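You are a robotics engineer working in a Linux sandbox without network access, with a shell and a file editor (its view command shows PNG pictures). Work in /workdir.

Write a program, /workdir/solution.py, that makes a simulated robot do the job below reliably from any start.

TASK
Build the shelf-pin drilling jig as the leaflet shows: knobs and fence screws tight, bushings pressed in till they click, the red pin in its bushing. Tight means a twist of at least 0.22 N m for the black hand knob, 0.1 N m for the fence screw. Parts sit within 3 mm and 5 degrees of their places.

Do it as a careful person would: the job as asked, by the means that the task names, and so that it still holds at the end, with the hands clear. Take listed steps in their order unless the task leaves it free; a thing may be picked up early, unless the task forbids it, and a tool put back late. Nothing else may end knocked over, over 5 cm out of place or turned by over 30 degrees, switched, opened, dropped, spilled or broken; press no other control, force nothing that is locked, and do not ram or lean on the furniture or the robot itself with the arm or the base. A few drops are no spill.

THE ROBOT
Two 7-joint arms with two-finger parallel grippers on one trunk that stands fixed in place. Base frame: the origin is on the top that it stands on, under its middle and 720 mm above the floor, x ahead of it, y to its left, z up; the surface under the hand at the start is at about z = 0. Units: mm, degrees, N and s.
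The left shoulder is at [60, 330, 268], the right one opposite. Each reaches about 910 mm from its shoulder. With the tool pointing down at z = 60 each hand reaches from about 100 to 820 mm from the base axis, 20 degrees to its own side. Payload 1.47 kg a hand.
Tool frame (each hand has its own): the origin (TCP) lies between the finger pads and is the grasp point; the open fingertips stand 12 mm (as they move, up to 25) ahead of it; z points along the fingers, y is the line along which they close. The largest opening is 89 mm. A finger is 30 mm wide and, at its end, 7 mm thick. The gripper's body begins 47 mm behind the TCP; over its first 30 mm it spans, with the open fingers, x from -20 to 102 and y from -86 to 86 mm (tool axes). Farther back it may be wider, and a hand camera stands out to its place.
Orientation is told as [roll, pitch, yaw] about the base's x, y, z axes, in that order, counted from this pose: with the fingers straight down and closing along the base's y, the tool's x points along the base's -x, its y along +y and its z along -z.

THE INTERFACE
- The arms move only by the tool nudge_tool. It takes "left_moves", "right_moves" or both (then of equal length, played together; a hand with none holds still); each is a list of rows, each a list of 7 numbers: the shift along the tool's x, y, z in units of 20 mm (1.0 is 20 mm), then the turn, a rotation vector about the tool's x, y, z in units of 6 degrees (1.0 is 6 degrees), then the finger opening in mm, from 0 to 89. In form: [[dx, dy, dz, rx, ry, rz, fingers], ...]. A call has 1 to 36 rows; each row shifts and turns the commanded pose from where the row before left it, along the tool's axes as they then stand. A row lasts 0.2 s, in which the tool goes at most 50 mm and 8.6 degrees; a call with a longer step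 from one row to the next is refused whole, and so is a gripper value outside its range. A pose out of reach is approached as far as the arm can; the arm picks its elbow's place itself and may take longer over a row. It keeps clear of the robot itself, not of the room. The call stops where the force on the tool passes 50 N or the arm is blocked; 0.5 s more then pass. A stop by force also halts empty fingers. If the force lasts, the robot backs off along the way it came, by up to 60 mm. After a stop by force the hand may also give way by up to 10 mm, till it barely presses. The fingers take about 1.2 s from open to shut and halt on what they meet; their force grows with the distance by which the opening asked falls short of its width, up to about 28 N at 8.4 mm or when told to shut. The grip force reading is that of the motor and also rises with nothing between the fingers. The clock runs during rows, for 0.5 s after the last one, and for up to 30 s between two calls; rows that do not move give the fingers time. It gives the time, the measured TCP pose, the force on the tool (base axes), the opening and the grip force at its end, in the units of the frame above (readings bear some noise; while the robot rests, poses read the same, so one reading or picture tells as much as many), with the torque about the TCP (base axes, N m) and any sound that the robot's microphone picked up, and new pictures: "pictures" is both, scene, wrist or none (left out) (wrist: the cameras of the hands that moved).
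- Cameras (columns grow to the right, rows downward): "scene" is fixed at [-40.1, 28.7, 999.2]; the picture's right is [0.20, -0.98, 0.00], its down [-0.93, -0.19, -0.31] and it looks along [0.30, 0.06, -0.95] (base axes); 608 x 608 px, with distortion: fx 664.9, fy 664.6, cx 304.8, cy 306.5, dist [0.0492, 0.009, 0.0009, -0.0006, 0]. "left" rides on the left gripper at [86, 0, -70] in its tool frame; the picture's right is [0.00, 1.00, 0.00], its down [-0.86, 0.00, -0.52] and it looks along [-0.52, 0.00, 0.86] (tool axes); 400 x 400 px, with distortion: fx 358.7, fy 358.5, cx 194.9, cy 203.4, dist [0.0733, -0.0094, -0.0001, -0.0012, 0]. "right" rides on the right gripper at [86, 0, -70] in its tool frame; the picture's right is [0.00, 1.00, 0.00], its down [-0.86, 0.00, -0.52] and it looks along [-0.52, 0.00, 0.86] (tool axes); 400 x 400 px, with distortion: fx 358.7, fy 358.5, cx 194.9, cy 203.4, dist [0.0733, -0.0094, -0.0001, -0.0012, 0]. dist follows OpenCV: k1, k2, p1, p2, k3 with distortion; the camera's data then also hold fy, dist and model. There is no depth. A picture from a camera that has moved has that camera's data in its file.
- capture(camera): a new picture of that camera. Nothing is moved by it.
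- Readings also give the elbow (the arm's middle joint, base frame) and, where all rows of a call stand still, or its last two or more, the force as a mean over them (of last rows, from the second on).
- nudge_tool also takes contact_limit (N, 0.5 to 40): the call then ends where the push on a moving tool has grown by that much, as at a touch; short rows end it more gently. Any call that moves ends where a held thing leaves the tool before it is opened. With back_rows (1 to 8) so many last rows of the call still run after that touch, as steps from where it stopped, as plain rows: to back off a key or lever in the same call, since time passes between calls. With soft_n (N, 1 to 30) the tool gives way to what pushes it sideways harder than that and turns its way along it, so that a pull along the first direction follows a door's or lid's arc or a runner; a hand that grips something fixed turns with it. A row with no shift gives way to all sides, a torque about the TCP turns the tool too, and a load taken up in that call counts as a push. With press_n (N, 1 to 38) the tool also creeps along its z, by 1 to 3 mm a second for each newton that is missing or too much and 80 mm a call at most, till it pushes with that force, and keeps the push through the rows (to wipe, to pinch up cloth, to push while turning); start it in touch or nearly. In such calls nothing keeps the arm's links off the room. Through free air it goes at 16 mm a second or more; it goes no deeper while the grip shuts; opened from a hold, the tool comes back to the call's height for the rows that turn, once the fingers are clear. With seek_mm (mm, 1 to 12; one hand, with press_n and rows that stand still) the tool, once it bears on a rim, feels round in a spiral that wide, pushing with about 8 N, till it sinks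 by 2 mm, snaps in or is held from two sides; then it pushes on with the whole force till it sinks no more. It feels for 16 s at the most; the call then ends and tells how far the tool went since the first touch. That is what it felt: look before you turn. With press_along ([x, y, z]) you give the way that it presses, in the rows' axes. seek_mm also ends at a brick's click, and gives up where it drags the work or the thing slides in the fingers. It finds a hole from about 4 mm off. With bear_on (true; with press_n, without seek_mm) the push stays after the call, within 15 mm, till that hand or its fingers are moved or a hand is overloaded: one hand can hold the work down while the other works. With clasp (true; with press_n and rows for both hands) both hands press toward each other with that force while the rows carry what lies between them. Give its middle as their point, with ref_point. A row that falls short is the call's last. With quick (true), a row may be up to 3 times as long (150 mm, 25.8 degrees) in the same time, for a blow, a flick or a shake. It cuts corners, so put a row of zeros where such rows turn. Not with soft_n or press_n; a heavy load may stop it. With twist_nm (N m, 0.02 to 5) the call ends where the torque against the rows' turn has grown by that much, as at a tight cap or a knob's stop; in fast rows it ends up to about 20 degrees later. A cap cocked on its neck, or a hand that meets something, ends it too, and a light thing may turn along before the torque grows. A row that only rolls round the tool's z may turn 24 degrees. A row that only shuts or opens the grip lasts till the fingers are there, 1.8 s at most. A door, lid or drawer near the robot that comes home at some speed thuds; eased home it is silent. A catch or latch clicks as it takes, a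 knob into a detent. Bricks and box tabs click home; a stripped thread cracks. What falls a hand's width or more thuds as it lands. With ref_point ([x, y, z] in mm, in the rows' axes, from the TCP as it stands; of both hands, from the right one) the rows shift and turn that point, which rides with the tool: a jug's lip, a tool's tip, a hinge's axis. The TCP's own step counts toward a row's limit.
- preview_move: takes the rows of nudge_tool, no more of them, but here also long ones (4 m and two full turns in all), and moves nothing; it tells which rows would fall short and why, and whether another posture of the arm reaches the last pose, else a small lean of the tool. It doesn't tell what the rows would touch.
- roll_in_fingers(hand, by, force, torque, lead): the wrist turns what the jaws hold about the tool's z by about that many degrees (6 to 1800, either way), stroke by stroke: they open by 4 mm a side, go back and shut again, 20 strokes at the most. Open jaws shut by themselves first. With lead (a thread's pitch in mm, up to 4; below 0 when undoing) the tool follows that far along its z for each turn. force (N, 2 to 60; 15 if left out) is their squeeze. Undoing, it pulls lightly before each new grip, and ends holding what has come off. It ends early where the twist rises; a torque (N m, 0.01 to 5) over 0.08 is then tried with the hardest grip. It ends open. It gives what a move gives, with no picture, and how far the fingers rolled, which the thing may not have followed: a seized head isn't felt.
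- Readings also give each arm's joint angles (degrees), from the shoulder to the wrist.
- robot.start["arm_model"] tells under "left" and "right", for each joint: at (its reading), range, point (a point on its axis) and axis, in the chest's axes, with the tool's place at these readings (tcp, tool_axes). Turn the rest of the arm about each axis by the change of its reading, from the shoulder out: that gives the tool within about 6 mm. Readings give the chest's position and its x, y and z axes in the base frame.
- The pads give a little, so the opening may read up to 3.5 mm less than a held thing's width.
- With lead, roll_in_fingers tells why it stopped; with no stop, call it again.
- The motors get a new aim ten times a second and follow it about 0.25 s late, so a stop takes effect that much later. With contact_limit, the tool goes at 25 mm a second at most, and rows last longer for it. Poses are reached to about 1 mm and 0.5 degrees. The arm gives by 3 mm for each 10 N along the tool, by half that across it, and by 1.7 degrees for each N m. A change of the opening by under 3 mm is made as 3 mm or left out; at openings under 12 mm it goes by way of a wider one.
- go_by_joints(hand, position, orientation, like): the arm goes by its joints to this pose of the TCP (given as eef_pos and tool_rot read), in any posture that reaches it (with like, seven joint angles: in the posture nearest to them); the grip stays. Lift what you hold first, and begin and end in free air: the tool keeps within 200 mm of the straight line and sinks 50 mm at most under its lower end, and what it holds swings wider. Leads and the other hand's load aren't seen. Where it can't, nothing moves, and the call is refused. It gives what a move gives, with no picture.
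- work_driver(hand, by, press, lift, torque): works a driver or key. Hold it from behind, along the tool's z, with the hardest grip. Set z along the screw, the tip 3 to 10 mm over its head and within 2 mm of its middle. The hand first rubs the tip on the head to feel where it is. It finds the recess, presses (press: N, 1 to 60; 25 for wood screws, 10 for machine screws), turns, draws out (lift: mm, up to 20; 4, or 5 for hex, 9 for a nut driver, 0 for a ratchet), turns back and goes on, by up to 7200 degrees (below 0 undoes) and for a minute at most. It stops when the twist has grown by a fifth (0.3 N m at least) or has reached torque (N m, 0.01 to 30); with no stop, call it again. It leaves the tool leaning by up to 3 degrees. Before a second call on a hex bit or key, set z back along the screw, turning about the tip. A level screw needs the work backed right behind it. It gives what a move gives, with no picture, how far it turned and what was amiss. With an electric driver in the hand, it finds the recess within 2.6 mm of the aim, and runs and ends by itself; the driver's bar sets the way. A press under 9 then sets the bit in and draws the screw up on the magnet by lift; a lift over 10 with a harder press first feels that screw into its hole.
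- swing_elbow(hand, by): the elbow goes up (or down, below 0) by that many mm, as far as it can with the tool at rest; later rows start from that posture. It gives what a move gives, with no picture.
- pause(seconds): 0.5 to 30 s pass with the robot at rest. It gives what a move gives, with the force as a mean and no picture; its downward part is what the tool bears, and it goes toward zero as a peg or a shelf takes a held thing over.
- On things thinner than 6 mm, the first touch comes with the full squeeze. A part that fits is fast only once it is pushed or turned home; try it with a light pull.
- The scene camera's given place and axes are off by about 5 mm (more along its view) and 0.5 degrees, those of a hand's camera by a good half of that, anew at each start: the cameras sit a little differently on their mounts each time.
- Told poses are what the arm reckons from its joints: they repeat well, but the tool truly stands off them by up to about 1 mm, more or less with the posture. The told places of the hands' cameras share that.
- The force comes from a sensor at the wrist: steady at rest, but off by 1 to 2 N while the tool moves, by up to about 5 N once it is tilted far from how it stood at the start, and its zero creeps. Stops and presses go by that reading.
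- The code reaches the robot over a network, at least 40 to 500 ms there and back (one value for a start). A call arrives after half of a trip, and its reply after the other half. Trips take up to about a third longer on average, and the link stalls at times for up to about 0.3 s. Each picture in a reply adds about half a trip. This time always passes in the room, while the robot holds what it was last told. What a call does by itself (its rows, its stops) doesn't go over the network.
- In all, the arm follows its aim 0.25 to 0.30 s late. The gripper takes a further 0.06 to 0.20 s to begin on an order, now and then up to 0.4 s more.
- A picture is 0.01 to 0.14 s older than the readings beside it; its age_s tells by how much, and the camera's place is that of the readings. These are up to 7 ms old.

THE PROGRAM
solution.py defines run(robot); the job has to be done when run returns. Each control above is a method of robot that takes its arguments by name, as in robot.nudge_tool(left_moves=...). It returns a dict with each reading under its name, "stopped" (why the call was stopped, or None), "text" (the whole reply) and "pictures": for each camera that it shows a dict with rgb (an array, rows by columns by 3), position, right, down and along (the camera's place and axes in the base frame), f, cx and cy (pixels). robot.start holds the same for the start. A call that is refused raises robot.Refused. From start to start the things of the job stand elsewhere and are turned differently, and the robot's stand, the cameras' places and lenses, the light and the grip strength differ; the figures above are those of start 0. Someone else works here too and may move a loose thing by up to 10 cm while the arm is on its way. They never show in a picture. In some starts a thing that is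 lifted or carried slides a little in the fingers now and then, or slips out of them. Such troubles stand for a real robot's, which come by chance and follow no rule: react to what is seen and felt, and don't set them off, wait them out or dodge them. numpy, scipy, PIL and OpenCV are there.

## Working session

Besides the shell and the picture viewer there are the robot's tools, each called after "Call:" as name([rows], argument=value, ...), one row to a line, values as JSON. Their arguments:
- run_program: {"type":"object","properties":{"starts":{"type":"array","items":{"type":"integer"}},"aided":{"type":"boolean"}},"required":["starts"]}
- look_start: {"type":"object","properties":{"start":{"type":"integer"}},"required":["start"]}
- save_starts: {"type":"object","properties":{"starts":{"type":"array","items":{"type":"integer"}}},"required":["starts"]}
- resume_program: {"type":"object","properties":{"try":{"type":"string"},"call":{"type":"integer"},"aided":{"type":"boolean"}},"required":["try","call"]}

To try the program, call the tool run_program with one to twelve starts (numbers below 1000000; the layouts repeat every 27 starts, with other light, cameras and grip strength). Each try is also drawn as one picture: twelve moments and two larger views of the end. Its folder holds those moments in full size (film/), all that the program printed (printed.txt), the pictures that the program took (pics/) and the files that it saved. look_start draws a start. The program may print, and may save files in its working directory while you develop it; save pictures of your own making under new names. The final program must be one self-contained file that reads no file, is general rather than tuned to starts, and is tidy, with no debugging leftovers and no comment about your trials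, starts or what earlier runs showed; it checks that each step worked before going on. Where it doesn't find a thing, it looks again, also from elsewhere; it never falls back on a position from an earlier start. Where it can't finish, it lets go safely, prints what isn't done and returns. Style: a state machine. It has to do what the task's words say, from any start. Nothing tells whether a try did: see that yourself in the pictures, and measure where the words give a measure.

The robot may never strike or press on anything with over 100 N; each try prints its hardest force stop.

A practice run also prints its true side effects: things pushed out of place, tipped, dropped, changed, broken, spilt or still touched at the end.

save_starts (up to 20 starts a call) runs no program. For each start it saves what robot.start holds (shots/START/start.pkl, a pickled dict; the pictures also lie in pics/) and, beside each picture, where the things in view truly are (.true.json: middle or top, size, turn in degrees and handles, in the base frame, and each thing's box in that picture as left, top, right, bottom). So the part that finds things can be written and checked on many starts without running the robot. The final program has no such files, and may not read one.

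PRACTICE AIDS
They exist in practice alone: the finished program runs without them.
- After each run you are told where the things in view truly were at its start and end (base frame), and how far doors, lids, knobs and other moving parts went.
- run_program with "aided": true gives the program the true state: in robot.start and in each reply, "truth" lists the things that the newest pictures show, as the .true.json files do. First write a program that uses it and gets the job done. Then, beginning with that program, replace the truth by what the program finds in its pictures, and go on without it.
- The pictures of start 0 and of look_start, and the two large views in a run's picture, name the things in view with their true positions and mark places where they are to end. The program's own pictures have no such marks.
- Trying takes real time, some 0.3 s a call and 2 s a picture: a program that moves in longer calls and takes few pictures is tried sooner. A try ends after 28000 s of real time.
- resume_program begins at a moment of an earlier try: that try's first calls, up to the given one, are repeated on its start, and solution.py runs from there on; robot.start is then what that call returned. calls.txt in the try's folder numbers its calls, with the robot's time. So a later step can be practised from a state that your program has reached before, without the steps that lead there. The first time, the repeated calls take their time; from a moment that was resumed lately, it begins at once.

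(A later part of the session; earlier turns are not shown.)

Call:
run_program(starts=[40,31], aided=true)

```text
start 40: the program ran to its end; ended at 483 s after 276 calls; force stops 1, the hardest at 50 N; side effects: none; picture: runs/022_start40/film.png
truly, at the start (base frame, mm): jig base middle [270.0, 60.0, 37.0], turned -90.0 degrees; guide bar middle [372.0, 91.0, 9.0], turned -93.0 degrees; jig fence middle [439.0, 29.0, 10.0], turned -87.0 degrees; jig spacer middle [443.0, 169.0, 10.0], turned -77.0 degrees; fender washer middle [248.0, -184.0, 19.0], turned -92.0 degrees; jig spacer middle [378.0, 269.0, 10.0], turned -63.0 degrees; fender washer middle [261.0, -240.0, 24.0], turned -87.0 degrees; index pin middle [306.0, -245.0, 26.0], turned -90.0 degrees; drill bushing middle [254.0, 365.0, 21.0], turned -90.0 degrees; drill bushing middle [254.0, 315.0, 21.0], turned -90.0 degrees; drill bushing middle [254.0, 265.0, 21.0], turned -90.0 degrees; drill bushing middle [306.0, 365.0, 21.0], turned -90.0 degrees; drill bushing middle [306.0, 315.0, 21.0], turned -90.0 degrees; drill bushing middle [306.0, 265.0, 21.0], turned -90.0 degrees; black hand knob middle [454.0, 254.0, 11.0], turned -112.0 degrees; fence screw middle [306.0, -145.0, 21.0], turned -90.0 degrees
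truly, at the end (base frame, mm): jig base middle [270.0, 60.0, 37.0], turned -90.0 degrees; guide bar middle [247.0, 60.0, 47.0], turned -90.0 degrees; jig fence middle [439.0, 29.0, 10.0], turned -87.0 degrees; fender washer middle [253.0, -184.0, 19.0], turned -84.0 degrees; fender washer middle [261.0, -240.0, 24.0], turned -87.0 degrees; index pin middle [306.0, -245.0, 26.0], turned -90.0 degrees; drill bushing middle [254.0, 365.0, 21.0], turned -90.0 degrees; drill bushing middle [254.0, 315.0, 21.0], turned -90.0 degrees; drill bushing middle [254.0, 265.0, 21.0], turned -90.0 degrees; drill bushing middle [306.0, 365.0, 21.0], turned -90.0 degrees; drill bushing middle [306.0, 315.0, 21.0], turned -90.0 degrees; drill bushing middle [306.0, 265.0, 21.0], turned -90.0 degrees; black hand knob middle [454.0, 254.0, 11.0], turned -112.0 degrees; fence screw middle [306.0, -145.0, 21.0], turned -90.0 degrees; black hand knob middle [444.0, 357.0, 11.0], turned -102.0 degrees; fence screw middle [306.0, -195.0, 21.0], turned -90.0 degrees
fit washer 1: the fingers missed the washer
fit washer 1: the fingers missed the washer
fit washer 1: the fingers missed the washer
fit washer 1: the fingers missed the washer
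fit washer 1: the fingers missed the washer
give up: the right hand did not get to its place
Not done: fit washer 1, fit washer 2, start knob 1, start knob 2, tighten knob 1, tighten knob 2, press in bushing 1, press in bushing 2, press in bushing 3, press in bushing 4, press in bushing 5, press in bushing 6, fit pin 1, fit fence 1, set screw 1, set screw 2, take the driver, drive screw 1, drive screw 2, put the driver back, withdraw
calls 276 t 483.2 cpu 41

start 31: the program ran to its end; ended at 475 s after 284 calls; force stops 0; side effects: none; picture: runs/022_start31/film.png
truly, at the start (base frame, mm): jig base middle [220.0, 10.0, 37.0], turned -90.0 degrees; guide bar middle [332.0, -21.0, 9.0], turned -95.0 degrees; jig fence middle [397.0, 8.0, 10.0], turned -86.0 degrees; jig spacer middle [308.0, 206.0, 10.0], turned -101.0 degrees; fender washer middle [204.0, -215.0, 29.0], turned -90.0 degrees; jig spacer middle [309.0, 282.0, 10.0], turned -89.0 degrees; fender washer middle [204.0, -274.0, 29.0], turned -89.0 degrees; index pin middle [256.0, -295.0, 26.0], turned -90.0 degrees; drill bushing middle [204.0, 315.0, 21.0], turned -90.0 degrees; drill bushing middle [204.0, 265.0, 21.0], turned -90.0 degrees; drill bushing middle [204.0, 215.0, 21.0], turned -90.0 degrees; drill bushing middle [256.0, 315.0, 21.0], turned -90.0 degrees; drill bushing middle [256.0, 265.0, 21.0], turned -90.0 degrees; drill bushing middle [256.0, 215.0, 21.0], turned -90.0 degrees; black hand knob middle [406.0, 203.0, 11.0], turned -104.0 degrees; fence screw middle [256.0, -195.0, 21.0], turned -90.0 degrees
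truly, at the end (base frame, mm): jig base middle [219.0, 10.0, 37.0], turned -90.0 degrees; guide bar middle [197.0, 10.0, 47.0], turned -90.0 degrees; jig fence middle [397.0, 8.0, 10.0], turned -86.0 degrees; fender washer middle [196.0, -115.0, 57.0], turned -78.0 degrees; fender washer middle [204.0, -274.0, 29.0], turned -89.0 degrees; index pin middle [256.0, -295.0, 26.0], turned -90.0 degrees; drill bushing middle [204.0, 315.0, 21.0], turned -90.0 degrees; drill bushing middle [204.0, 265.0, 21.0], turned -90.0 degrees; drill bushing middle [204.0, 215.0, 21.0], turned -90.0 degrees; drill bushing middle [256.0, 315.0, 21.0], turned -90.0 degrees; drill bushing middle [256.0, 265.0, 21.0], turned -90.0 degrees; drill bushing middle [256.0, 215.0, 21.0], turned -90.0 degrees; black hand knob middle [406.0, 203.0, 11.0], turned -104.0 degrees; fence screw middle [256.0, -195.0, 21.0], turned -90.0 degrees; black hand knob middle [283.0, 379.0, 11.0], turned -50.0 degrees; fence screw middle [256.0, -245.0, 21.0], turned -90.0 degrees
fit washer 1: the right hand did not get to its place
fit washer 2: the right hand did not get to its place
fit washer 2: the right hand did not get to its place
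fit washer 2: the right hand did not get to its place
fit washer 2: the right hand did not get to its place
fit washer 2: the right hand did not get to its place
Not done: fit washer 2, start knob 1, start knob 2, tighten knob 1, tighten knob 2, press in bushing 1, press in bushing 2, press in bushing 3, press in bushing 4, press in bushing 5, press in bushing 6, fit pin 1, fit fence 1, set screw 1, set screw 2, take the driver, drive screw 1, drive screw 2, put the driver back, withdraw
calls 284 t 474.6 cpu 55
```

```bash
cd /workdir && grep -v "^      T" runs/022_start40/trace.txt | cut -c1-210 | awk '/== fit washer 1/{c++} c<2' | grep -v "   look" | sed -n '1,200p' | grep -v "move.travel\|travel.move" | head -130
```

```text
== clear the hands call 0 t 0
== find the jig call 2 t 7.4
   find base [1] [268.6 64.7 -0.1 18.0] 0.85*0.90
   find guide bar [1] [368.9 93.1 -3.1 18.0] 0.68*0.86
== calibrate the left hand call 4 t 10.1
   fit calibrate [2, 3, 4, 5, 6, 7] [269.55 60.67 0.37 18.00] d [0.91 -4.03 0.45] 0.97
   cal [2.9 2.1 -2.9] [0.0 -0.1 -0.5] [0.28 -0.82 0.00] [-0.11 37.91 104.03]
#18 44 l calibrate.slide [246.5 59.8 43.1] [0.0 -0.2 -89.9] F[-0.1 0.5 0.4] Tz0.01 w 24.0 STOP stopped in row 14 (left hand): the force on the tool changed by as much as was asked; the commanded pose now lies o
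#19 46 l calibrate.slide [246.1 59.8 159.4] [0.1 -0.4 -89.8] F[-0.2 0.1 0.0] Tz0.01 w 24.0  
== calibrate the right hand call 19 t 45.9
   fit calibrate [8, 9, 10, 11, 12, 13] [270.15 60.90 -0.09 18.00] d [0.59 0.23 -0.46] 0.94
   cal [0.4 -2.1 1.6] [0.4 -0.3 0.2] [-0.20 -0.96 0.00] [0.06 38.51 102.95]
#34 87 r calibrate.slide [247.1 60.0 43.0] [-0.1 0.0 -90.1] F[-0.3 0.0 0.5] Tz0.01 w 24.0 STOP stopped in row 15 (right hand): the force on the tool changed by as much as was asked; the commanded pose now lies 
#35 88 r calibrate.slide [245.7 59.5 159.5] [-0.1 0.0 -90.1] F[-0.2 -0.1 -0.3] Tz-0.01 w 24.0  
== survey the bench call 35 t 88.2
   find bushing tray [14, 15] [278.2 314.6 0.4 24.0] 0.77*0.67
   find parts tray [18, 19] [278.8 -194.8 -0.2 18.0] 0.72*0.67
   find guide bar [16, 17] [371.2 91.6 -2.7 18.0] 0.84*0.87
   find fence [16, 17] [438.6 31.4 3.6 20.0] 1.00*0.74 [495.7 -5.4 0.7 20.0] 0.49*0.64 [225.8 16.0 0.4 20.0] 0.69*0.26
   find spacer [14, 15, 16, 17] [377.8 271.0 0.0 20.0] 0.72*1.00 [441.8 170.4 -0.0 20.0] 0.66*0.97
   find knob [14, 15, 16, 17] [444.0 358.6 -0.0 22.5] 1.00*0.73 [453.1 254.9 -0.0 22.5] 0.95*0.66
   find bushing [14, 15, 16, 17] [305.3 365.1 0.0 33.0] 1.00*0.97 [306.0 315.2 0.0 33.0] 0.97*0.98 [253.7 365.2 -0.0 33.0] 0.97*0.96 [253.9 315.3 0.0 33.0] 0.94*0.98 [254.3 265.2 -0.0 33.0] 0.91*1.00 [305.2 265
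   find pin [18, 19] [305.5 -243.5 -0.0 49.0] 0.96*0.97
   find washer [18, 19] [247.9 -183.4 -0.0 20.0] 0.89*0.92 [260.5 -239.0 -60.8 25.4]L 0.64*0.75
   find screw [18, 19] [305.8 -143.6 0.0 38.0] 1.00*0.88 [306.4 -192.4 0.0 38.0] 0.90*0.85 [263.8 -236.0 0.0 38.0] 0.67*0.54 [252.5 -182.9 0.0 38.0] 0.45*0.52
   find driver [18, 19]
== fit spacer 1 call 49 t 109.7
   find spacer [20, 21] [377.2 270.3 -0.0 20.0] 0.85*1.00
#55 127 l settle.move [377.6 270.1 54.3] [0.1 -0.3 -90.0] F[0.0 0.3 -0.2] Tz0.00 w 38.8  
#56 128 l fetch.settle [378.3 269.3 54.2] [0.0 0.5 -90.0] F[0.2 0.1 -0.3] Tz0.00 w 38.8  
#57 128 l fetch.settle [377.0 269.2 54.2] [0.0 -0.2 -90.0] F[-0.4 0.6 0.0] Tz0.01 w 38.8  
#58 129 l fetch.settle [377.3 269.9 54.1] [0.1 -0.2 -90.0] F[0.0 0.4 0.0] Tz0.00 w 38.8  
#59 132 l fetch.slide [377.3 269.4 31.3] [0.1 -0.2 -90.0] F[0.2 0.3 0.0] Tz0.00 w 38.8  
#60 133 l fetch.grip [377.2 269.5 31.3] [0.0 -0.2 -90.0] F[-0.2 0.3 0.2] Tz0.01 w 28.0  
#61 135 l fetch.slide [377.2 269.3 56.2] [0.1 -0.2 -90.0] F[0.1 0.2 -0.6] Tz-0.01 w 28.0  
   fit sight_jig [22] [268.72 61.14 0.35 18.00] d [-1.43 0.24 0.44] 0.99
   fit spacer/carry_to [22] [247.21 -64.62 0.00 147.30] d [0.40 -0.79 0.00] 0.82
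#64 141 l settle.move [246.3 -64.7 110.6] [0.2 0.4 -90.1] F[0.1 0.5 -0.5] Tz0.00 w 28.0  
#65 142 l insert.settle [246.3 -64.8 110.7] [-0.2 0.1 -90.1] F[0.0 0.2 -0.6] Tz0.00 w 28.0  
#66 143 l insert.settle [246.7 -65.0 111.5] [0.2 -0.3 -90.1] F[-0.1 0.0 -0.3] Tz0.00 w 28.0  
#67 144 l insert.settle [246.6 -65.0 111.2] [-0.2 0.1 -90.1] F[-0.1 0.2 -0.5] Tz0.00 w 28.0  
#68 146 l insert.slide [247.3 -64.8 103.8] [-0.2 0.1 -90.1] F[0.8 0.6 -0.2] Tz0.00 w 28.0 STOP stopped in row 11 (left hand): the force on the tool changed by as much as was asked; the commanded pose now lies o
#69 148 l insert.slide [247.0 -64.6 107.3] [-0.2 0.1 -90.1] F[0.0 0.2 -0.3] Tz-0.01 w 28.0  
#70 149 l settle.move [247.5 -63.8 107.1] [-0.2 0.1 -90.1] F[-0.2 0.3 -0.6] Tz0.00 w 28.0  
#71 150 l insert.settle [247.4 -63.8 107.0] [0.2 -0.3 -90.1] F[0.1 0.3 -0.6] Tz-0.01 w 28.0  
#72 150 l insert.settle [248.5 -64.5 106.9] [0.2 -0.3 -90.1] F[0.0 0.1 -0.4] Tz-0.01 w 28.0  
#73 151 l insert.settle [248.2 -64.3 106.5] [-0.2 0.1 -90.1] F[0.2 0.5 -0.5] Tz0.00 w 28.0  
#74 154 l insert.slide [247.4 -64.8 99.3] [-0.2 0.1 -90.2] F[-0.5 0.5 -0.7] Tz-0.01 w 28.0  
#75 159 l insert.slide [247.5 -64.3 49.1] [-0.2 0.1 -90.1] F[-0.1 0.1 0.4] Tz-0.01 w 28.0 STOP stopped in row 18 (left hand): the force on the tool changed by as much as was asked; the commanded pose now lies o
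#76 160 l let_go.grip [247.5 -64.2 49.1] [-0.2 0.1 -90.1] F[-0.1 0.3 -0.1] Tz0.00 w 36.8  
#77 161 l let_go.slide [246.9 -64.1 69.6] [-0.1 0.0 -90.1] F[0.0 -0.2 -0.1] Tz0.00 w 36.8  
#78 163 l let_go.slide [247.2 -64.9 159.4] [-0.1 0.0 -90.1] F[0.3 0.1 -0.7] Tz0.00 w 36.8  
   fit sight_jig [23] [268.44 60.83 0.35 18.00] d [-0.27 -0.31 -0.01] 0.95
   fit spacer/shows [23] [247.70 -63.88 0.35 38.00] d [1.50 0.43 0.00] 0.48
== fit spacer 2 call 80 t 163.8
   find spacer [24, 25] [442.3 170.2 -0.0 20.0] 0.76*1.00
#85 171 l settle.move [442.1 169.6 53.7] [0.0 0.0 -90.1] F[0.1 0.1 -0.1] Tz0.00 w 40.0  
#86 172 l fetch.settle [443.5 169.6 54.8] [0.0 0.0 -90.1] F[0.1 -0.1 -0.4] Tz-0.01 w 40.0  
#87 172 l fetch.settle [441.8 169.7 53.5] [0.0 0.0 -90.1] F[0.2 0.2 -0.1] Tz0.00 w 40.0  
#88 173 l fetch.settle [442.8 168.8 53.9] [0.0 0.0 -90.1] F[0.0 0.3 0.0] Tz0.00 w 40.0  
#89 176 l fetch.slide [442.7 168.9 30.8] [0.0 0.0 -90.1] F[0.1 0.1 0.0] Tz0.00 w 40.0  
#90 177 l fetch.grip [442.8 169.3 30.9] [0.0 0.0 -90.1] F[0.0 0.2 0.3] Tz0.00 w 27.2  
#91 179 l fetch.slide [442.5 168.8 56.6] [0.0 0.0 -90.1] F[0.1 0.2 -0.7] Tz0.00 w 27.2  
   fit sight_jig [26] [269.98 60.75 0.27 18.00] d [1.53 -0.08 -0.07] 0.99
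   fit spacer/carry_to [26] [244.87 183.97 0.50 148.40] d [0.38 -0.78 0.00] 0.86
#94 184 l settle.move [246.3 184.4 110.3] [0.1 0.1 -89.6] F[0.1 -0.1 -0.3] Tz0.00 w 27.2  
#95 185 l insert.settle [246.6 184.3 110.6] [0.1 0.0 -89.5] F[0.1 -0.1 -0.3] Tz0.00 w 27.2  
#96 186 l insert.settle [247.1 185.2 111.6] [0.1 0.0 -89.5] F[-0.2 0.0 -0.4] Tz0.00 w 27.2  
#97 187 l insert.settle [246.4 184.5 110.2] [0.1 0.1 -89.5] F[-0.1 0.1 -0.6] Tz0.01 w 27.2  
#98 189 l insert.slide [246.7 184.7 104.7] [0.1 0.1 -89.5] F[0.3 0.4 0.2] Tz0.00 w 27.2 STOP stopped in row 10 (left hand): the force on the tool changed by as much as was asked; the commanded pose now lies on 
#99 191 l insert.slide [246.3 184.4 107.9] [0.1 0.0 -89.5] F[0.0 0.1 -0.6] Tz-0.01 w 27.2  
#100 192 l settle.move [248.0 186.1 107.5] [-0.2 -0.3 -89.5] F[0.1 0.0 -0.7] Tz0.01 w 27.2  
#101 193 l insert.settle [247.1 185.3 107.5] [0.1 0.1 -89.6] F[-0.1 0.1 -0.6] Tz0.00 w 27.2  
#102 194 l insert.settle [247.1 185.3 107.5] [0.1 0.0 -89.5] F[0.0 0.0 -0.6] Tz-0.01 w 27.2  
#103 194 l insert.settle [248.5 185.4 108.2] [0.1 0.0 -89.5] F[-0.3 0.2 -0.6] Tz0.00 w 27.2  
#104 198 l insert.slide [248.0 185.5 98.9] [0.1 0.0 -89.5] F[-0.1 0.0 -0.5] Tz0.00 w 27.2  
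#105 202 l insert.slide [248.2 185.6 48.9] [0.1 0.0 -89.5] F[0.1 0.5 0.8] Tz0.01 w 27.2 STOP stopped in row 18 (left hand): the force on the tool changed by as much as was asked; the commanded pose now lies on 
#106 203 l let_go.grip [248.1 185.7 48.9] [-0.2 0.0 -89.6] F[0.1 -0.1 -0.2] Tz-0.01 w 37.2  
#107 205 l let_go.slide [247.8 185.9 68.8] [-0.1 0.0 -89.6] F[-0.2 0.1 -0.2] Tz0.00 w 37.2  
#108 206 l let_go.slide [248.5 186.2 160.4] [0.0 -0.1 -89.6] F[-0.2 -0.1 0.2] Tz-0.01 w 37.2  
   fit sight_jig [27] [270.04 60.88 0.19 18.00] d [0.06 0.14 -0.08] 1.00
   fit spacer/shows [27] [247.58 185.19 0.19 38.00] d [0.96 -0.62 0.00] 0.48
== fit guide bar 1 call 110 t 207.3
   fit sight_jig [28] [270.44 60.60 -0.27 18.00] d [0.41 -0.28 -0.46] 1.00
   fit guide bar/examine [29, 30] [372.31 91.10 -3.20 18.00] d [1.07 -0.49 -0.50] 1.00
#118 222 r settle.move [372.3 89.8 51.0] [0.0 0.0 -93.0] F[-0.2 -0.2 0.0] Tz0.00 w 46.8  
#119 222 r fetch.settle [372.2 89.8 51.0] [0.0 0.0 -93.5] F[0.0 -0.3 0.1] Tz0.01 w 46.8  
#120 223 r fetch.settle [372.2 89.8 51.0] [0.0 0.0 -93.5] F[-0.1 -0.1 0.1] Tz0.00 w 46.8  
#121 224 r fetch.settle [371.5 90.5 50.9] [0.0 0.0 -93.0] F[-0.2 -0.2 -0.4] Tz-0.01 w 46.8  
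#122 227 r fetch.slide [371.8 90.7 28.7] [0.0 0.0 -93.0] F[0.0 0.1 -0.1] Tz0.00 w 46.8  
#123 228 r fetch.grip [371.8 90.9 29.0] [0.0 0.0 -93.1] F[-0.1 0.4 0.0] Tz0.01 w 36.0  
#124 230 r fetch.slide [371.6 90.7 53.9] [0.0 0.0 -93.0] F[-0.3 -0.1 -1.7] Tz-0.01 w 36.0  
   fit sight_jig [31] [270.59 60.76 -0.24 18.00] d [0.15 0.16 0.03] 0.96
   fit guide bar/carry_to [31] [248.18 59.70 -0.63 149.00] d [0.15 -0.71 -0.13] 0.94
#127 235 r settle.move [247.5 60.4 108.6] [0.0 -0.1 -90.0] F[0.0 -0.1 -1.4] Tz0.01 w 36.0  
#128 236 r insert.settle [247.7 60.6 109.0] [0.0 -0.1 -90.0] F[-0.3 0.0 -1.2] Tz0.00 w 36.0  
#129 237 r insert.settle [247.6 60.6 108.9] [0.0 -0.1 -90.0] F[-0.2 -0.1 -1.5] Tz0.00 w 36.0  
#130 238 r insert.settle [247.6 60.6 108.9] [0.0 -0.1 -90.0] F[-0.2 0.1 -1.3] Tz0.00 w 36.0  
#131 241 r insert.slide [247.0 61.1 102.2] [0.0 0.0 -90.1] F[-0.1 0.3 -1.7] Tz0.00 w 36.0 STOP stopped in row 12 (right hand): the force on the tool changed by as much as was asked; the commanded pose now lies 
#132 242 r insert.slide [247.1 60.9 105.4] [0.0 0.0 -90.1] F[-0.3 -0.2 -1.5] Tz-0.01 w 36.0  
#133 243 r settle.move [247.1 61.0 105.3] [0.0 0.0 -90.1] F[-0.2 -0.1 -1.7] Tz0.00 w 36.0  
#134 244 r insert.settle [248.7 60.7 104.7] [0.0 0.0 -90.1] F[-0.1 -0.3 -1.5] Tz-0.01 w 36.0  
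#135 245 r insert.settle [248.6 60.7 104.7] [0.0 0.0 -90.1] F[-0.2 -0.3 -1.5] Tz0.00 w 36.0  
#136 246 r insert.settle [247.7 61.6 105.2] [0.0 0.0 -90.1] F[-0.2 -0.2 -1.4] Tz-0.01 w 36.0  
#137 248 r insert.slide [248.0 61.6 102.0] [0.0 0.0 -90.1] F[-0.2 -0.4 -1.1] Tz0.00 w 36.0 STOP stopped in row 7 (right hand): the force on the tool changed by as much as was asked; the commanded pose now lies 
#138 249 r insert.slide [248.5 61.7 105.3] [0.0 0.0 -90.1] F[-0.2 -0.2 -1.3] Tz0.00 w 36.0  
#139 250 r settle.move [246.9 61.7 104.8] [0.0 0.0 -90.1] F[0.0 0.0 -1.4] Tz0.00 w 36.0  
#140 251 r insert.settle [247.0 61.6 105.5] [0.0 0.0 -90.1] F[-0.2 -0.1 -1.7] Tz0.00 w 36.0  
#141 252 r insert.settle [248.0 62.6 105.0] [0.0 0.0 -90.1] F[-0.4 -0.2 -1.2] Tz0.01 w 36.0  
#142 252 r insert.settle [247.0 61.6 104.8] [0.0 0.0 -90.1] F[-0.3 -0.3 -1.5] Tz0.00 w 36.0  
#143 254 r insert.slide [247.3 61.6 101.9] [0.0 0.0 -90.1] F[0.0 -0.6 -0.8] Tz0.00 w 36.0 STOP stopped in row 6 (right hand): the force on the tool changed by as much as was asked; the commanded pose now lies o
#144 256 r insert.slide [247.3 61.1 104.9] [0.0 0.0 -90.1] F[-0.1 -0.2 -1.7] Tz0.00 w 36.0  
#145 257 r settle.move [246.1 61.3 105.2] [0.0 0.0 -90.1] F[-0.2 0.0 -1.6] Tz-0.01 w 36.0  
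#146 259 r insert.slide [246.5 61.4 102.6] [0.0 0.0 -90.1] F[0.2 -0.2 -1.2] Tz0.00 w 36.0 STOP stopped in row 7 (right hand): the force on the tool changed by as much as was asked; the commanded pose now lies o
#147 260 r insert.slide [246.1 61.7 105.6] [0.0 0.0 -90.4] F[0.2 0.0 -1.4] Tz-0.02 w 36.0  
#148 261 r settle.move [245.8 59.8 105.5] [0.0 0.1 -90.5] F[0.0 -0.1 -1.6] Tz0.00 w 36.0  
#149 262 r insert.settle [245.8 59.8 105.0] [0.0 0.0 -90.0] F[-0.1 -0.1 -1.5] Tz0.00 w 36.0  
#150 263 r insert.settle [246.3 60.5 105.7] [0.0 0.0 -90.0] F[-0.1 -0.2 -1.4] Tz0.00 w 36.0  
#151 264 r insert.settle [246.2 60.5 105.7] [0.0 0.0 -90.0] F[0.0 -0.3 -1.3] Tz0.00 w 36.0  
#152 266 r insert.slide [246.5 59.9 101.8] [0.1 0.1 -90.0] F[1.1 0.4 -1.7] Tz0.01 w 36.0 STOP stopped in row 9 (right hand): the force on the tool changed by as much as was asked; the commanded pose now lies on
#153 267 r insert.slide [246.2 59.6 104.9] [0.0 0.0 -90.0] F[0.1 -0.3 -1.7] Tz-0.01 w 36.0  
#154 268 r settle.move [247.7 59.8 104.4] [0.0 0.1 -90.0] F[0.4 -0.1 -1.7] Tz0.00 w 36.0  
#155 269 r insert.settle [246.8 58.9 105.1] [0.0 0.1 -90.0] F[0.3 0.0 -1.6] Tz0.01 w 36.0  
#156 270 r insert.settle [246.9 58.9 104.6] [0.0 0.0 -90.5] F[-0.1 -0.3 -1.8] Tz0.00 w 36.0  
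#157 271 r insert.settle [246.8 60.3 104.8] [0.0 0.0 -90.0] F[-0.2 -0.2 -1.6] Tz0.00 w 36.0  
#158 274 r insert.slide [247.6 60.0 97.4] [0.0 0.0 -90.0] F[-0.2 -0.2 -1.7] Tz0.00 w 36.0  
#159 277 r insert.slide [247.4 59.8 66.9] [0.0 0.0 -90.0] F[-0.1 -0.4 0.1] Tz0.03 w 36.0 STOP stopped in row 11 (right hand): the force on the tool changed by as much as was asked; the commanded pose now lies o
#160 278 r let_go.grip [247.4 59.8 66.8] [0.0 0.0 -90.0] F[0.0 -0.3 -0.2] Tz0.01 w 45.6  
#161 279 r let_go.slide [247.3 59.9 87.5] [0.0 0.0 -90.0] F[-0.1 -0.1 -0.3] Tz-0.01 w 45.6  
#162 281 r let_go.slide [247.1 59.8 160.1] [0.0 0.0 -90.0] F[0.1 -0.1 -0.3] Tz0.00 w 45.6  
```

```bash
cd /workdir && ls && wc -l src/*.py dev.py && cat build.sh && cat src/a_head.py src/b_view.py
```

```text
build.sh
cal1.pkl
camlib.py
corpus.py
corpus1.pkl
cview.py
dbg.py
dev.py
exp1.py
last.sh
lg.sh
lib0.py
lib1.py
m1.png
m2.png
mont.py
montr.py
pics
prog.py
runs
shots
solution.py
src
start0
survey.py
t1.py
t10.py
t11.py
t2.py
t3.py
t4.py
t5.py
t6.py
t7.py
t8.py
t9.py
vis.py
   94 src/a_head.py
  188 src/b_view.py
   92 src/c_edges.py
   79 src/d_kinds.py
  161 src/e_hand.py
  546 src/f_build.py
   66 dev.py
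 1226 total
#!/bin/bash
cd /workdir; cat src/a_head.py src/b_view.py src/c_edges.py src/d_kinds.py src/e_hand.py src/f_build.py > prog.py
if [ "$1" = final ]; then cp prog.py solution.py; else cat prog.py dev.py > solution.py; fi
python -m pyflakes prog.py 2>/dev/null; python -c "import prog"
"""Builds the shelf-pin drilling jig with two arms, their wrist cameras and their sense of touch.

Lengths are in mm, angles in degrees. A pose is (x, y, heading, height of the top). A thing's own y
runs along its length; on the jig, x points from the guide bar to the fence and y to the pin's end.
"""
from collections import namedtuple
from functools import cached_property, partial

import cv2
import numpy as np
from scipy.ndimage import gaussian_filter1d, maximum_filter
from scipy.spatial.transform import Rotation

# The measures of the kit, on the jig and on the trays.
BAR_X, FENCE_X = -23, 25
STUD_YS, SCREW_YS, BUSHING_YS = (-125, 125), (70, -70), (-80, -48, -16, 16, 48, 80)
BASE_TOP, STUD_TOP, SPACER_TOP, BAR_TOP, WASHER_TOP, KNOB_TOP = 18, 74, 38, 56, 58, 80.5
BUSHING_TOP, PIN_TOP, FENCE_TOP, LOOSE_SCREW_TOP, SCREW_TOP = 65, 82, 34, 44, 38.3
PEGS, PEG_TOP = [(-26, 30), (-26, -30)], 30
STAND_TOP, DRIVER_TOP = 70, 226
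LEAFLET_HALF, LEAFLET_LENGTH, LEAFLET_LEAN = 210, 300, 26
LOBE, THREAD_PITCH, KNOB_TWIST = 360 / 7, 1.25, 0.34


class Trouble(Exception):
    """A step did not work."""


def turn(angle, axis="z"):
    return Rotation.from_euler(axis, angle, degrees=True).as_matrix()


def spot(pose, x, y):
    """Where the point (x, y) of a thing with this pose lies."""
    return np.asarray(pose[:2], float) + turn(pose[2])[:2, :2] @ (x, y)


def apart(one, other):
    """The level distance between two places or poses."""
    return np.hypot(one[0] - other[0], one[1] - other[1])


def bearing(start, end):
    return np.degrees(np.arctan2(end[1] - start[1], end[0] - start[0]))


def wrap(angle, period):
    return (angle + period / 2) % period - period / 2


def ramp(value, low, high):
    return np.clip((value - low) / (high - low), 0, 1)


def robust_solve(matrix, values, prior, scale):
    """Least squares that ignores outliers; gives the solution and what it leaves unexplained."""
    weights = np.ones(len(values))
    for width in (4 * scale, 2 * scale, scale, scale, scale):
        weighted = matrix.T * weights
        solution = np.linalg.solve(weighted @ matrix + np.diag(prior), weighted @ values)
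        rest = values - matrix @ solution
        weights = 1 / (1 + (rest / width) ** 2) ** 2
    return solution, rest


# ---------------------------------------------------------------- the space that things take up

Block = namedtuple("Block", "origin axes low high")


def box(pose, size):
    """The block of a thing with this half width, half length and height."""
    return Block(np.array([pose[0], pose[1], pose[3]]), turn(pose[2]), -np.array(size), np.array([*size[:2], 0]))


def post(place, top, radius, height):
    """Three blocks that make up an upright cylinder."""
    return [box((*place[:2], heading, top), (0.54 * radius, 0.93 * radius, height)) for heading in (0, 60, 120)]


def lattice(low, high, step):
    """Points that fill the box between two corners."""
    lines = [np.linspace(a, b, int(abs(b - a) / step) + 2) for a, b in zip(low, high)]
    return np.stack(np.meshgrid(*lines), -1).reshape(-1, 3)


def clearance(points, blocks):
    """The least distance from the points to the blocks, below zero where they reach in."""
    least = np.inf
    for origin, axes, low, high in blocks:
        local = (points - origin) @ axes
        out = np.maximum(low - local, local - high)
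        least = min(least, (np.linalg.norm(np.maximum(out, 0), axis=1) + np.minimum(out.max(1), 0)).min())
    return least
# ---------------------------------------------------------------- pictures

class View:
    """A wrist picture with the camera's pose, the tool's pose and what stands in front of the lens."""

    def __init__(self, picture, correction, tcp, tool, blocks):
        self.picture, self.tcp, self.tool, self.blocks = picture, tcp, tool, list(blocks)
        self.rgb = np.asarray(picture["rgb"], np.float32) / 255
        self.linear = self.rgb ** 2.2
        self.remount(correction)

    def remount(self, correction):
        """Shifts and turns the told camera pose, in the camera's own axes."""
        told = camera_axes(self.picture)
        self.eye = np.array(self.picture["position"], float) + told @ correction[:3]
        self.axes = told @ Rotation.from_rotvec(correction[3:]).as_matrix()

    def pixels(self, points):
        lens = self.picture
        ahead = (points - self.eye) @ self.axes
        x, y = (np.clip(ahead[..., k] / np.maximum(ahead[..., 2], 1), -1.5, 1.5) for k in (0, 1))
        k1, k2, p1, p2, k3 = lens.get("dist", [0] * 5)
        r2 = x * x + y * y
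        radial = 1 + r2 * (k1 + r2 * (k2 + r2 * k3))
        u = lens["f"] * (x * radial + 2 * p1 * x * y + p2 * (r2 + 2 * x * x)) + lens["cx"]
        v = lens.get("fy", lens["f"]) * (y * radial + p1 * (r2 + 2 * y * y) + 2 * p2 * x * y) + lens["cy"]
        return u.astype(np.float32), v.astype(np.float32)

    def sample(self, image, points):
        """The image's values at a two-dimensional array of points in space."""
        return cv2.remap(image, *self.pixels(points), cv2.INTER_CUBIC, borderMode=cv2.BORDER_REPLICATE)

    def sees(self, points, blocks=()):
        """Which points lie in the picture with nothing known in front of them."""
        u, v = self.pixels(points)
        rows, columns = self.rgb.shape[:2]
        clear = (u > 4) & (v > 4) & (u < columns - 5) & (v < rows - 5)
        for origin, axes, low, high in (*self.blocks, *blocks):
            start, ray = (self.eye - origin) @ axes, (points - self.eye) @ axes + 1e-9
            first, second = (low - start) / ray, (high - start) / ray
            enter, leave = np.minimum(first, second).max(-1), np.maximum(first, second).min(-1)
            clear &= ~((enter < leave) & (enter > 0) & (enter < 0.98))
        return clear

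    @cached_property
    def colours(self):
        """For each pixel, how much it looks like each of the colours of the job."""
        red, green, blue = cv2.split(cv2.GaussianBlur(self.rgb, (0, 0), 0.7))

        def lead(one, other):
            return (one - other) / (one + other + 0.04)

        is_blue = ramp(lead(blue, green), 0.06, 0.14) * ramp(lead(blue, red), 0.15, 0.3)
        is_table = ramp(lead(green, red), 0.03, 0.08) * ramp(lead(green, blue), -0.08, -0.02)
        is_red = ramp(lead(red, green), 0.15, 0.26)
        is_wood = ramp(lead(red, blue), 0.05, 0.12) * (1 - is_table)
        other = (1 - is_table) * (1 - is_blue) * (1 - is_red)
        return {"table": is_table, "blue": is_blue, "red": is_red, "other": other,
                "wood": is_wood * (1 - is_red), "grey": other * (1 - is_wood),
                "orange": ramp(lead(red, blue), 0.35, 0.48) * ramp(lead(red, green), 0.1, 0.18),
                "light": np.log(red + green + 0.1)}


def camera_axes(picture):
    axes = np.array([picture["right"], picture["down"], picture["along"]], float).T
    return Rotation.from_matrix(axes).as_matrix()


# ---------------------------------------------------------------- finding things by their colours

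class Chart:
    """Views laid onto one level plane, in which shapes are looked for."""

    def __init__(self, views, centre, half, height, step):
        half = np.broadcast_to(half, 2)
        self.xs, self.ys = (centre[k] + np.arange(-half[k], half[k] + step / 2, step) for k in (0, 1))
        self.points = np.stack(np.broadcast_arrays(self.xs[:, None], self.ys, float(height)), -1)
        self.step, self.views, self.maps = step, views, {}
        self.seen = [view.sees(self.points).astype(np.float32) for view in views]
        self.count = sum(self.seen)

    def colour(self, name):
        if name not in self.maps:
            self.maps[name] = sum(seen * view.sample(view.colours[name], self.points)
                                  for view, seen in zip(self.views, self.seen))
        return self.maps[name]

    def grid(self, radius, heading=0):
        """The x and y, in axes of this heading, of the cells round a point."""
        ruler = np.arange(-(radius // self.step), radius // self.step + 1) * self.step
        return np.einsum("ji,jkl->ikl", turn(heading)[:2, :2], np.meshgrid(ruler, ruler, indexing="ij"))

    def mean(self, name, shape, share=0.6):
        """A colour's mean over the shape laid at each point; NaN where too little of it is seen."""
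        kernel = shape.astype(np.float32) / shape.sum()
        total, count, seen = (cv2.filter2D(image, -1, kernel, borderType=cv2.BORDER_CONSTANT)
                              for image in (self.colour(name), self.count, np.sign(self.count)))
        return np.where(seen > share, total / np.maximum(count, 1e-3), np.nan)

    def ring(self, name, inner, outer, share=0.6):
        distance = np.hypot(*self.grid(outer))
        return self.mean(name, (distance >= inner) & (distance <= outer), share)

    def peaks(self, scores, floor, spacing, half, headings=(0,)):
        """The poses near the middle at which the scores, one for each heading, peak, and those scores."""
        scores = np.nan_to_num(scores, nan=-1)
        score, middle = scores.max(0), (self.xs.mean(), self.ys.mean())
        rows, columns = np.nonzero((score == maximum_filter(score, int(2 * spacing / self.step) | 1)) & (score > floor))
        found = []
        for row, column in sorted(zip(rows, columns), key=lambda cell: -score[cell]):
            x, y, top = self.points[row, column]
            if np.all(np.abs(np.subtract((x, y), middle)) <= half) and all(apart((x, y), o) > spacing for o, _ in found):
                found.append(((x, y, headings[scores[:, row, column].argmax()], top), min(1, score[row, column])))
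        return found


def find_board(size, colour, views, centre, half, top):
    """Poses at which a rectangle of this colour lies by itself, best first."""
    chart = Chart(views, centre, np.add(half, size[1] + 20), top, 3)
    headings, scores = np.arange(-45, 46, 3), []
    for heading in headings:
        across, along = (abs(ruler) - extent for ruler, extent in zip(chart.grid(np.hypot(*size[:2]) + 20, heading), size))
        inside, rim = (across < 0) & (along < 0), (np.maximum(across, along) > -8)
        beside = np.minimum(1, chart.mean(colour, (across > 1) & (across < 14) & (along < 0), 0.3))
        beyond = np.nan_to_num(chart.mean(colour, (along > 1) & (along < 14) & (across < 0), 0.2), nan=0.5)
        body = np.minimum(chart.mean(colour, inside), chart.mean(colour, inside & rim, 0.4))
        scores.append(body * (1 - beside) ** 1.5 * (1 - 0.4 * beyond))
    return chart.peaks(scores, 0.25, 25, half, headings)[:5]


def find_round(score, views, centre, half, top):
    """Poses at which the top of a round thing shows, best first."""
    chart = Chart(views, centre, np.add(half, 35), top, 1)
    return chart.peaks([score(chart)], 0.4, 12, half)[:12]


def find_column(views, centre, half, top):
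    """Poses at which the driver's orange body stands upright."""
    charts = [Chart(views, centre, np.add(half, 35), top - depth, 3) for depth in (25, 55, 85, 115)]
    score = np.mean([chart.ring("orange", 0, 20) for chart in charts], 0)
    return [((*pose[:2], heading, top), value) for pose, value in charts[0].peaks([score], 0.5, 40, half)[:2]
            for heading in (-30, -15, 0, 15, 30)]


def find_leaflet(views, centre, half):
    """The block of the leaflet, which leans back from the line where it meets the table."""
    chart = Chart(views, centre, np.add(half, (90, LEAFLET_HALF + 40)), 0, 4)
    headings, scores = np.arange(-30, 31, 3), []
    for heading in headings:
        back, along = chart.grid(LEAFLET_HALF + 40, heading)
        beyond = abs(along) - LEAFLET_HALF
        paper = np.min([chart.mean("other", (back > 0) & (back < 60) & (abs(along - middle) < 70), 0.3)
                        for middle in (-140, 0, 140)], 0)
        before = chart.mean("table", (back < 0) & (back > -10) & (beyond < 0), 0.4)
        beside = chart.mean("table", (back > 0) & (back < 20) & (beyond > 0) & (beyond < 30), 0.2)
        scores.append(paper ** 2 * before * (1 + np.nan_to_num(beside, nan=0.5)) / 2)
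    return [Block(np.array([x, y, 0]), turn(heading) @ turn(LEAFLET_LEAN, "y"),
                  np.array([0, -LEAFLET_HALF - 8, -40]), np.array([80, LEAFLET_HALF + 8, LEAFLET_LENGTH]))
            for (x, y, heading, _), _ in chart.peaks(scores, 0.2, 40, half, headings)[:1]]


def spacer_score(chart):
    hole = ramp(chart.ring("light", 6, 12) - chart.ring("light", 0, 3), 0.0, 0.3)
    return chart.ring("blue", 6, 13) * (1 - chart.ring("blue", 22, 30, 0.3)) * (0.5 + 0.5 * hole)


def washer_score(chart):
    return chart.ring("grey", 6, 10) * (1 - chart.ring("grey", 14, 18, 0.3))


def knob_score(chart):
    brass = chart.ring("light", 4.5, 7)
    star = ramp(brass - chart.ring("light", 9, 13), 0.2, 0.7)
    bore = ramp(brass - chart.ring("light", 0, 3), 0.1, 0.5)
    return star * bore * chart.ring("grey", 9, 13) * ramp(chart.ring("table", 20, 30, 0.3), 0.1, 0.3)


def bushing_score(chart):
    bore = ramp(chart.ring("light", 4.5, 8) - chart.ring("light", 0, 2.5), 0.05, 0.4)
    return chart.ring("grey", 4, 8) * (1 - chart.ring("grey", 11, 14, 0.3)) * bore


def pin_score(chart):
    return chart.ring("red", 5, 8.5) * (1 - chart.ring("red", 10.5, 13, 0.3)) * 1.3


def screw_score(chart):
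    return chart.ring("grey", 0, 5) * (1 - chart.ring("grey", 6.5, 9, 0.3))
```

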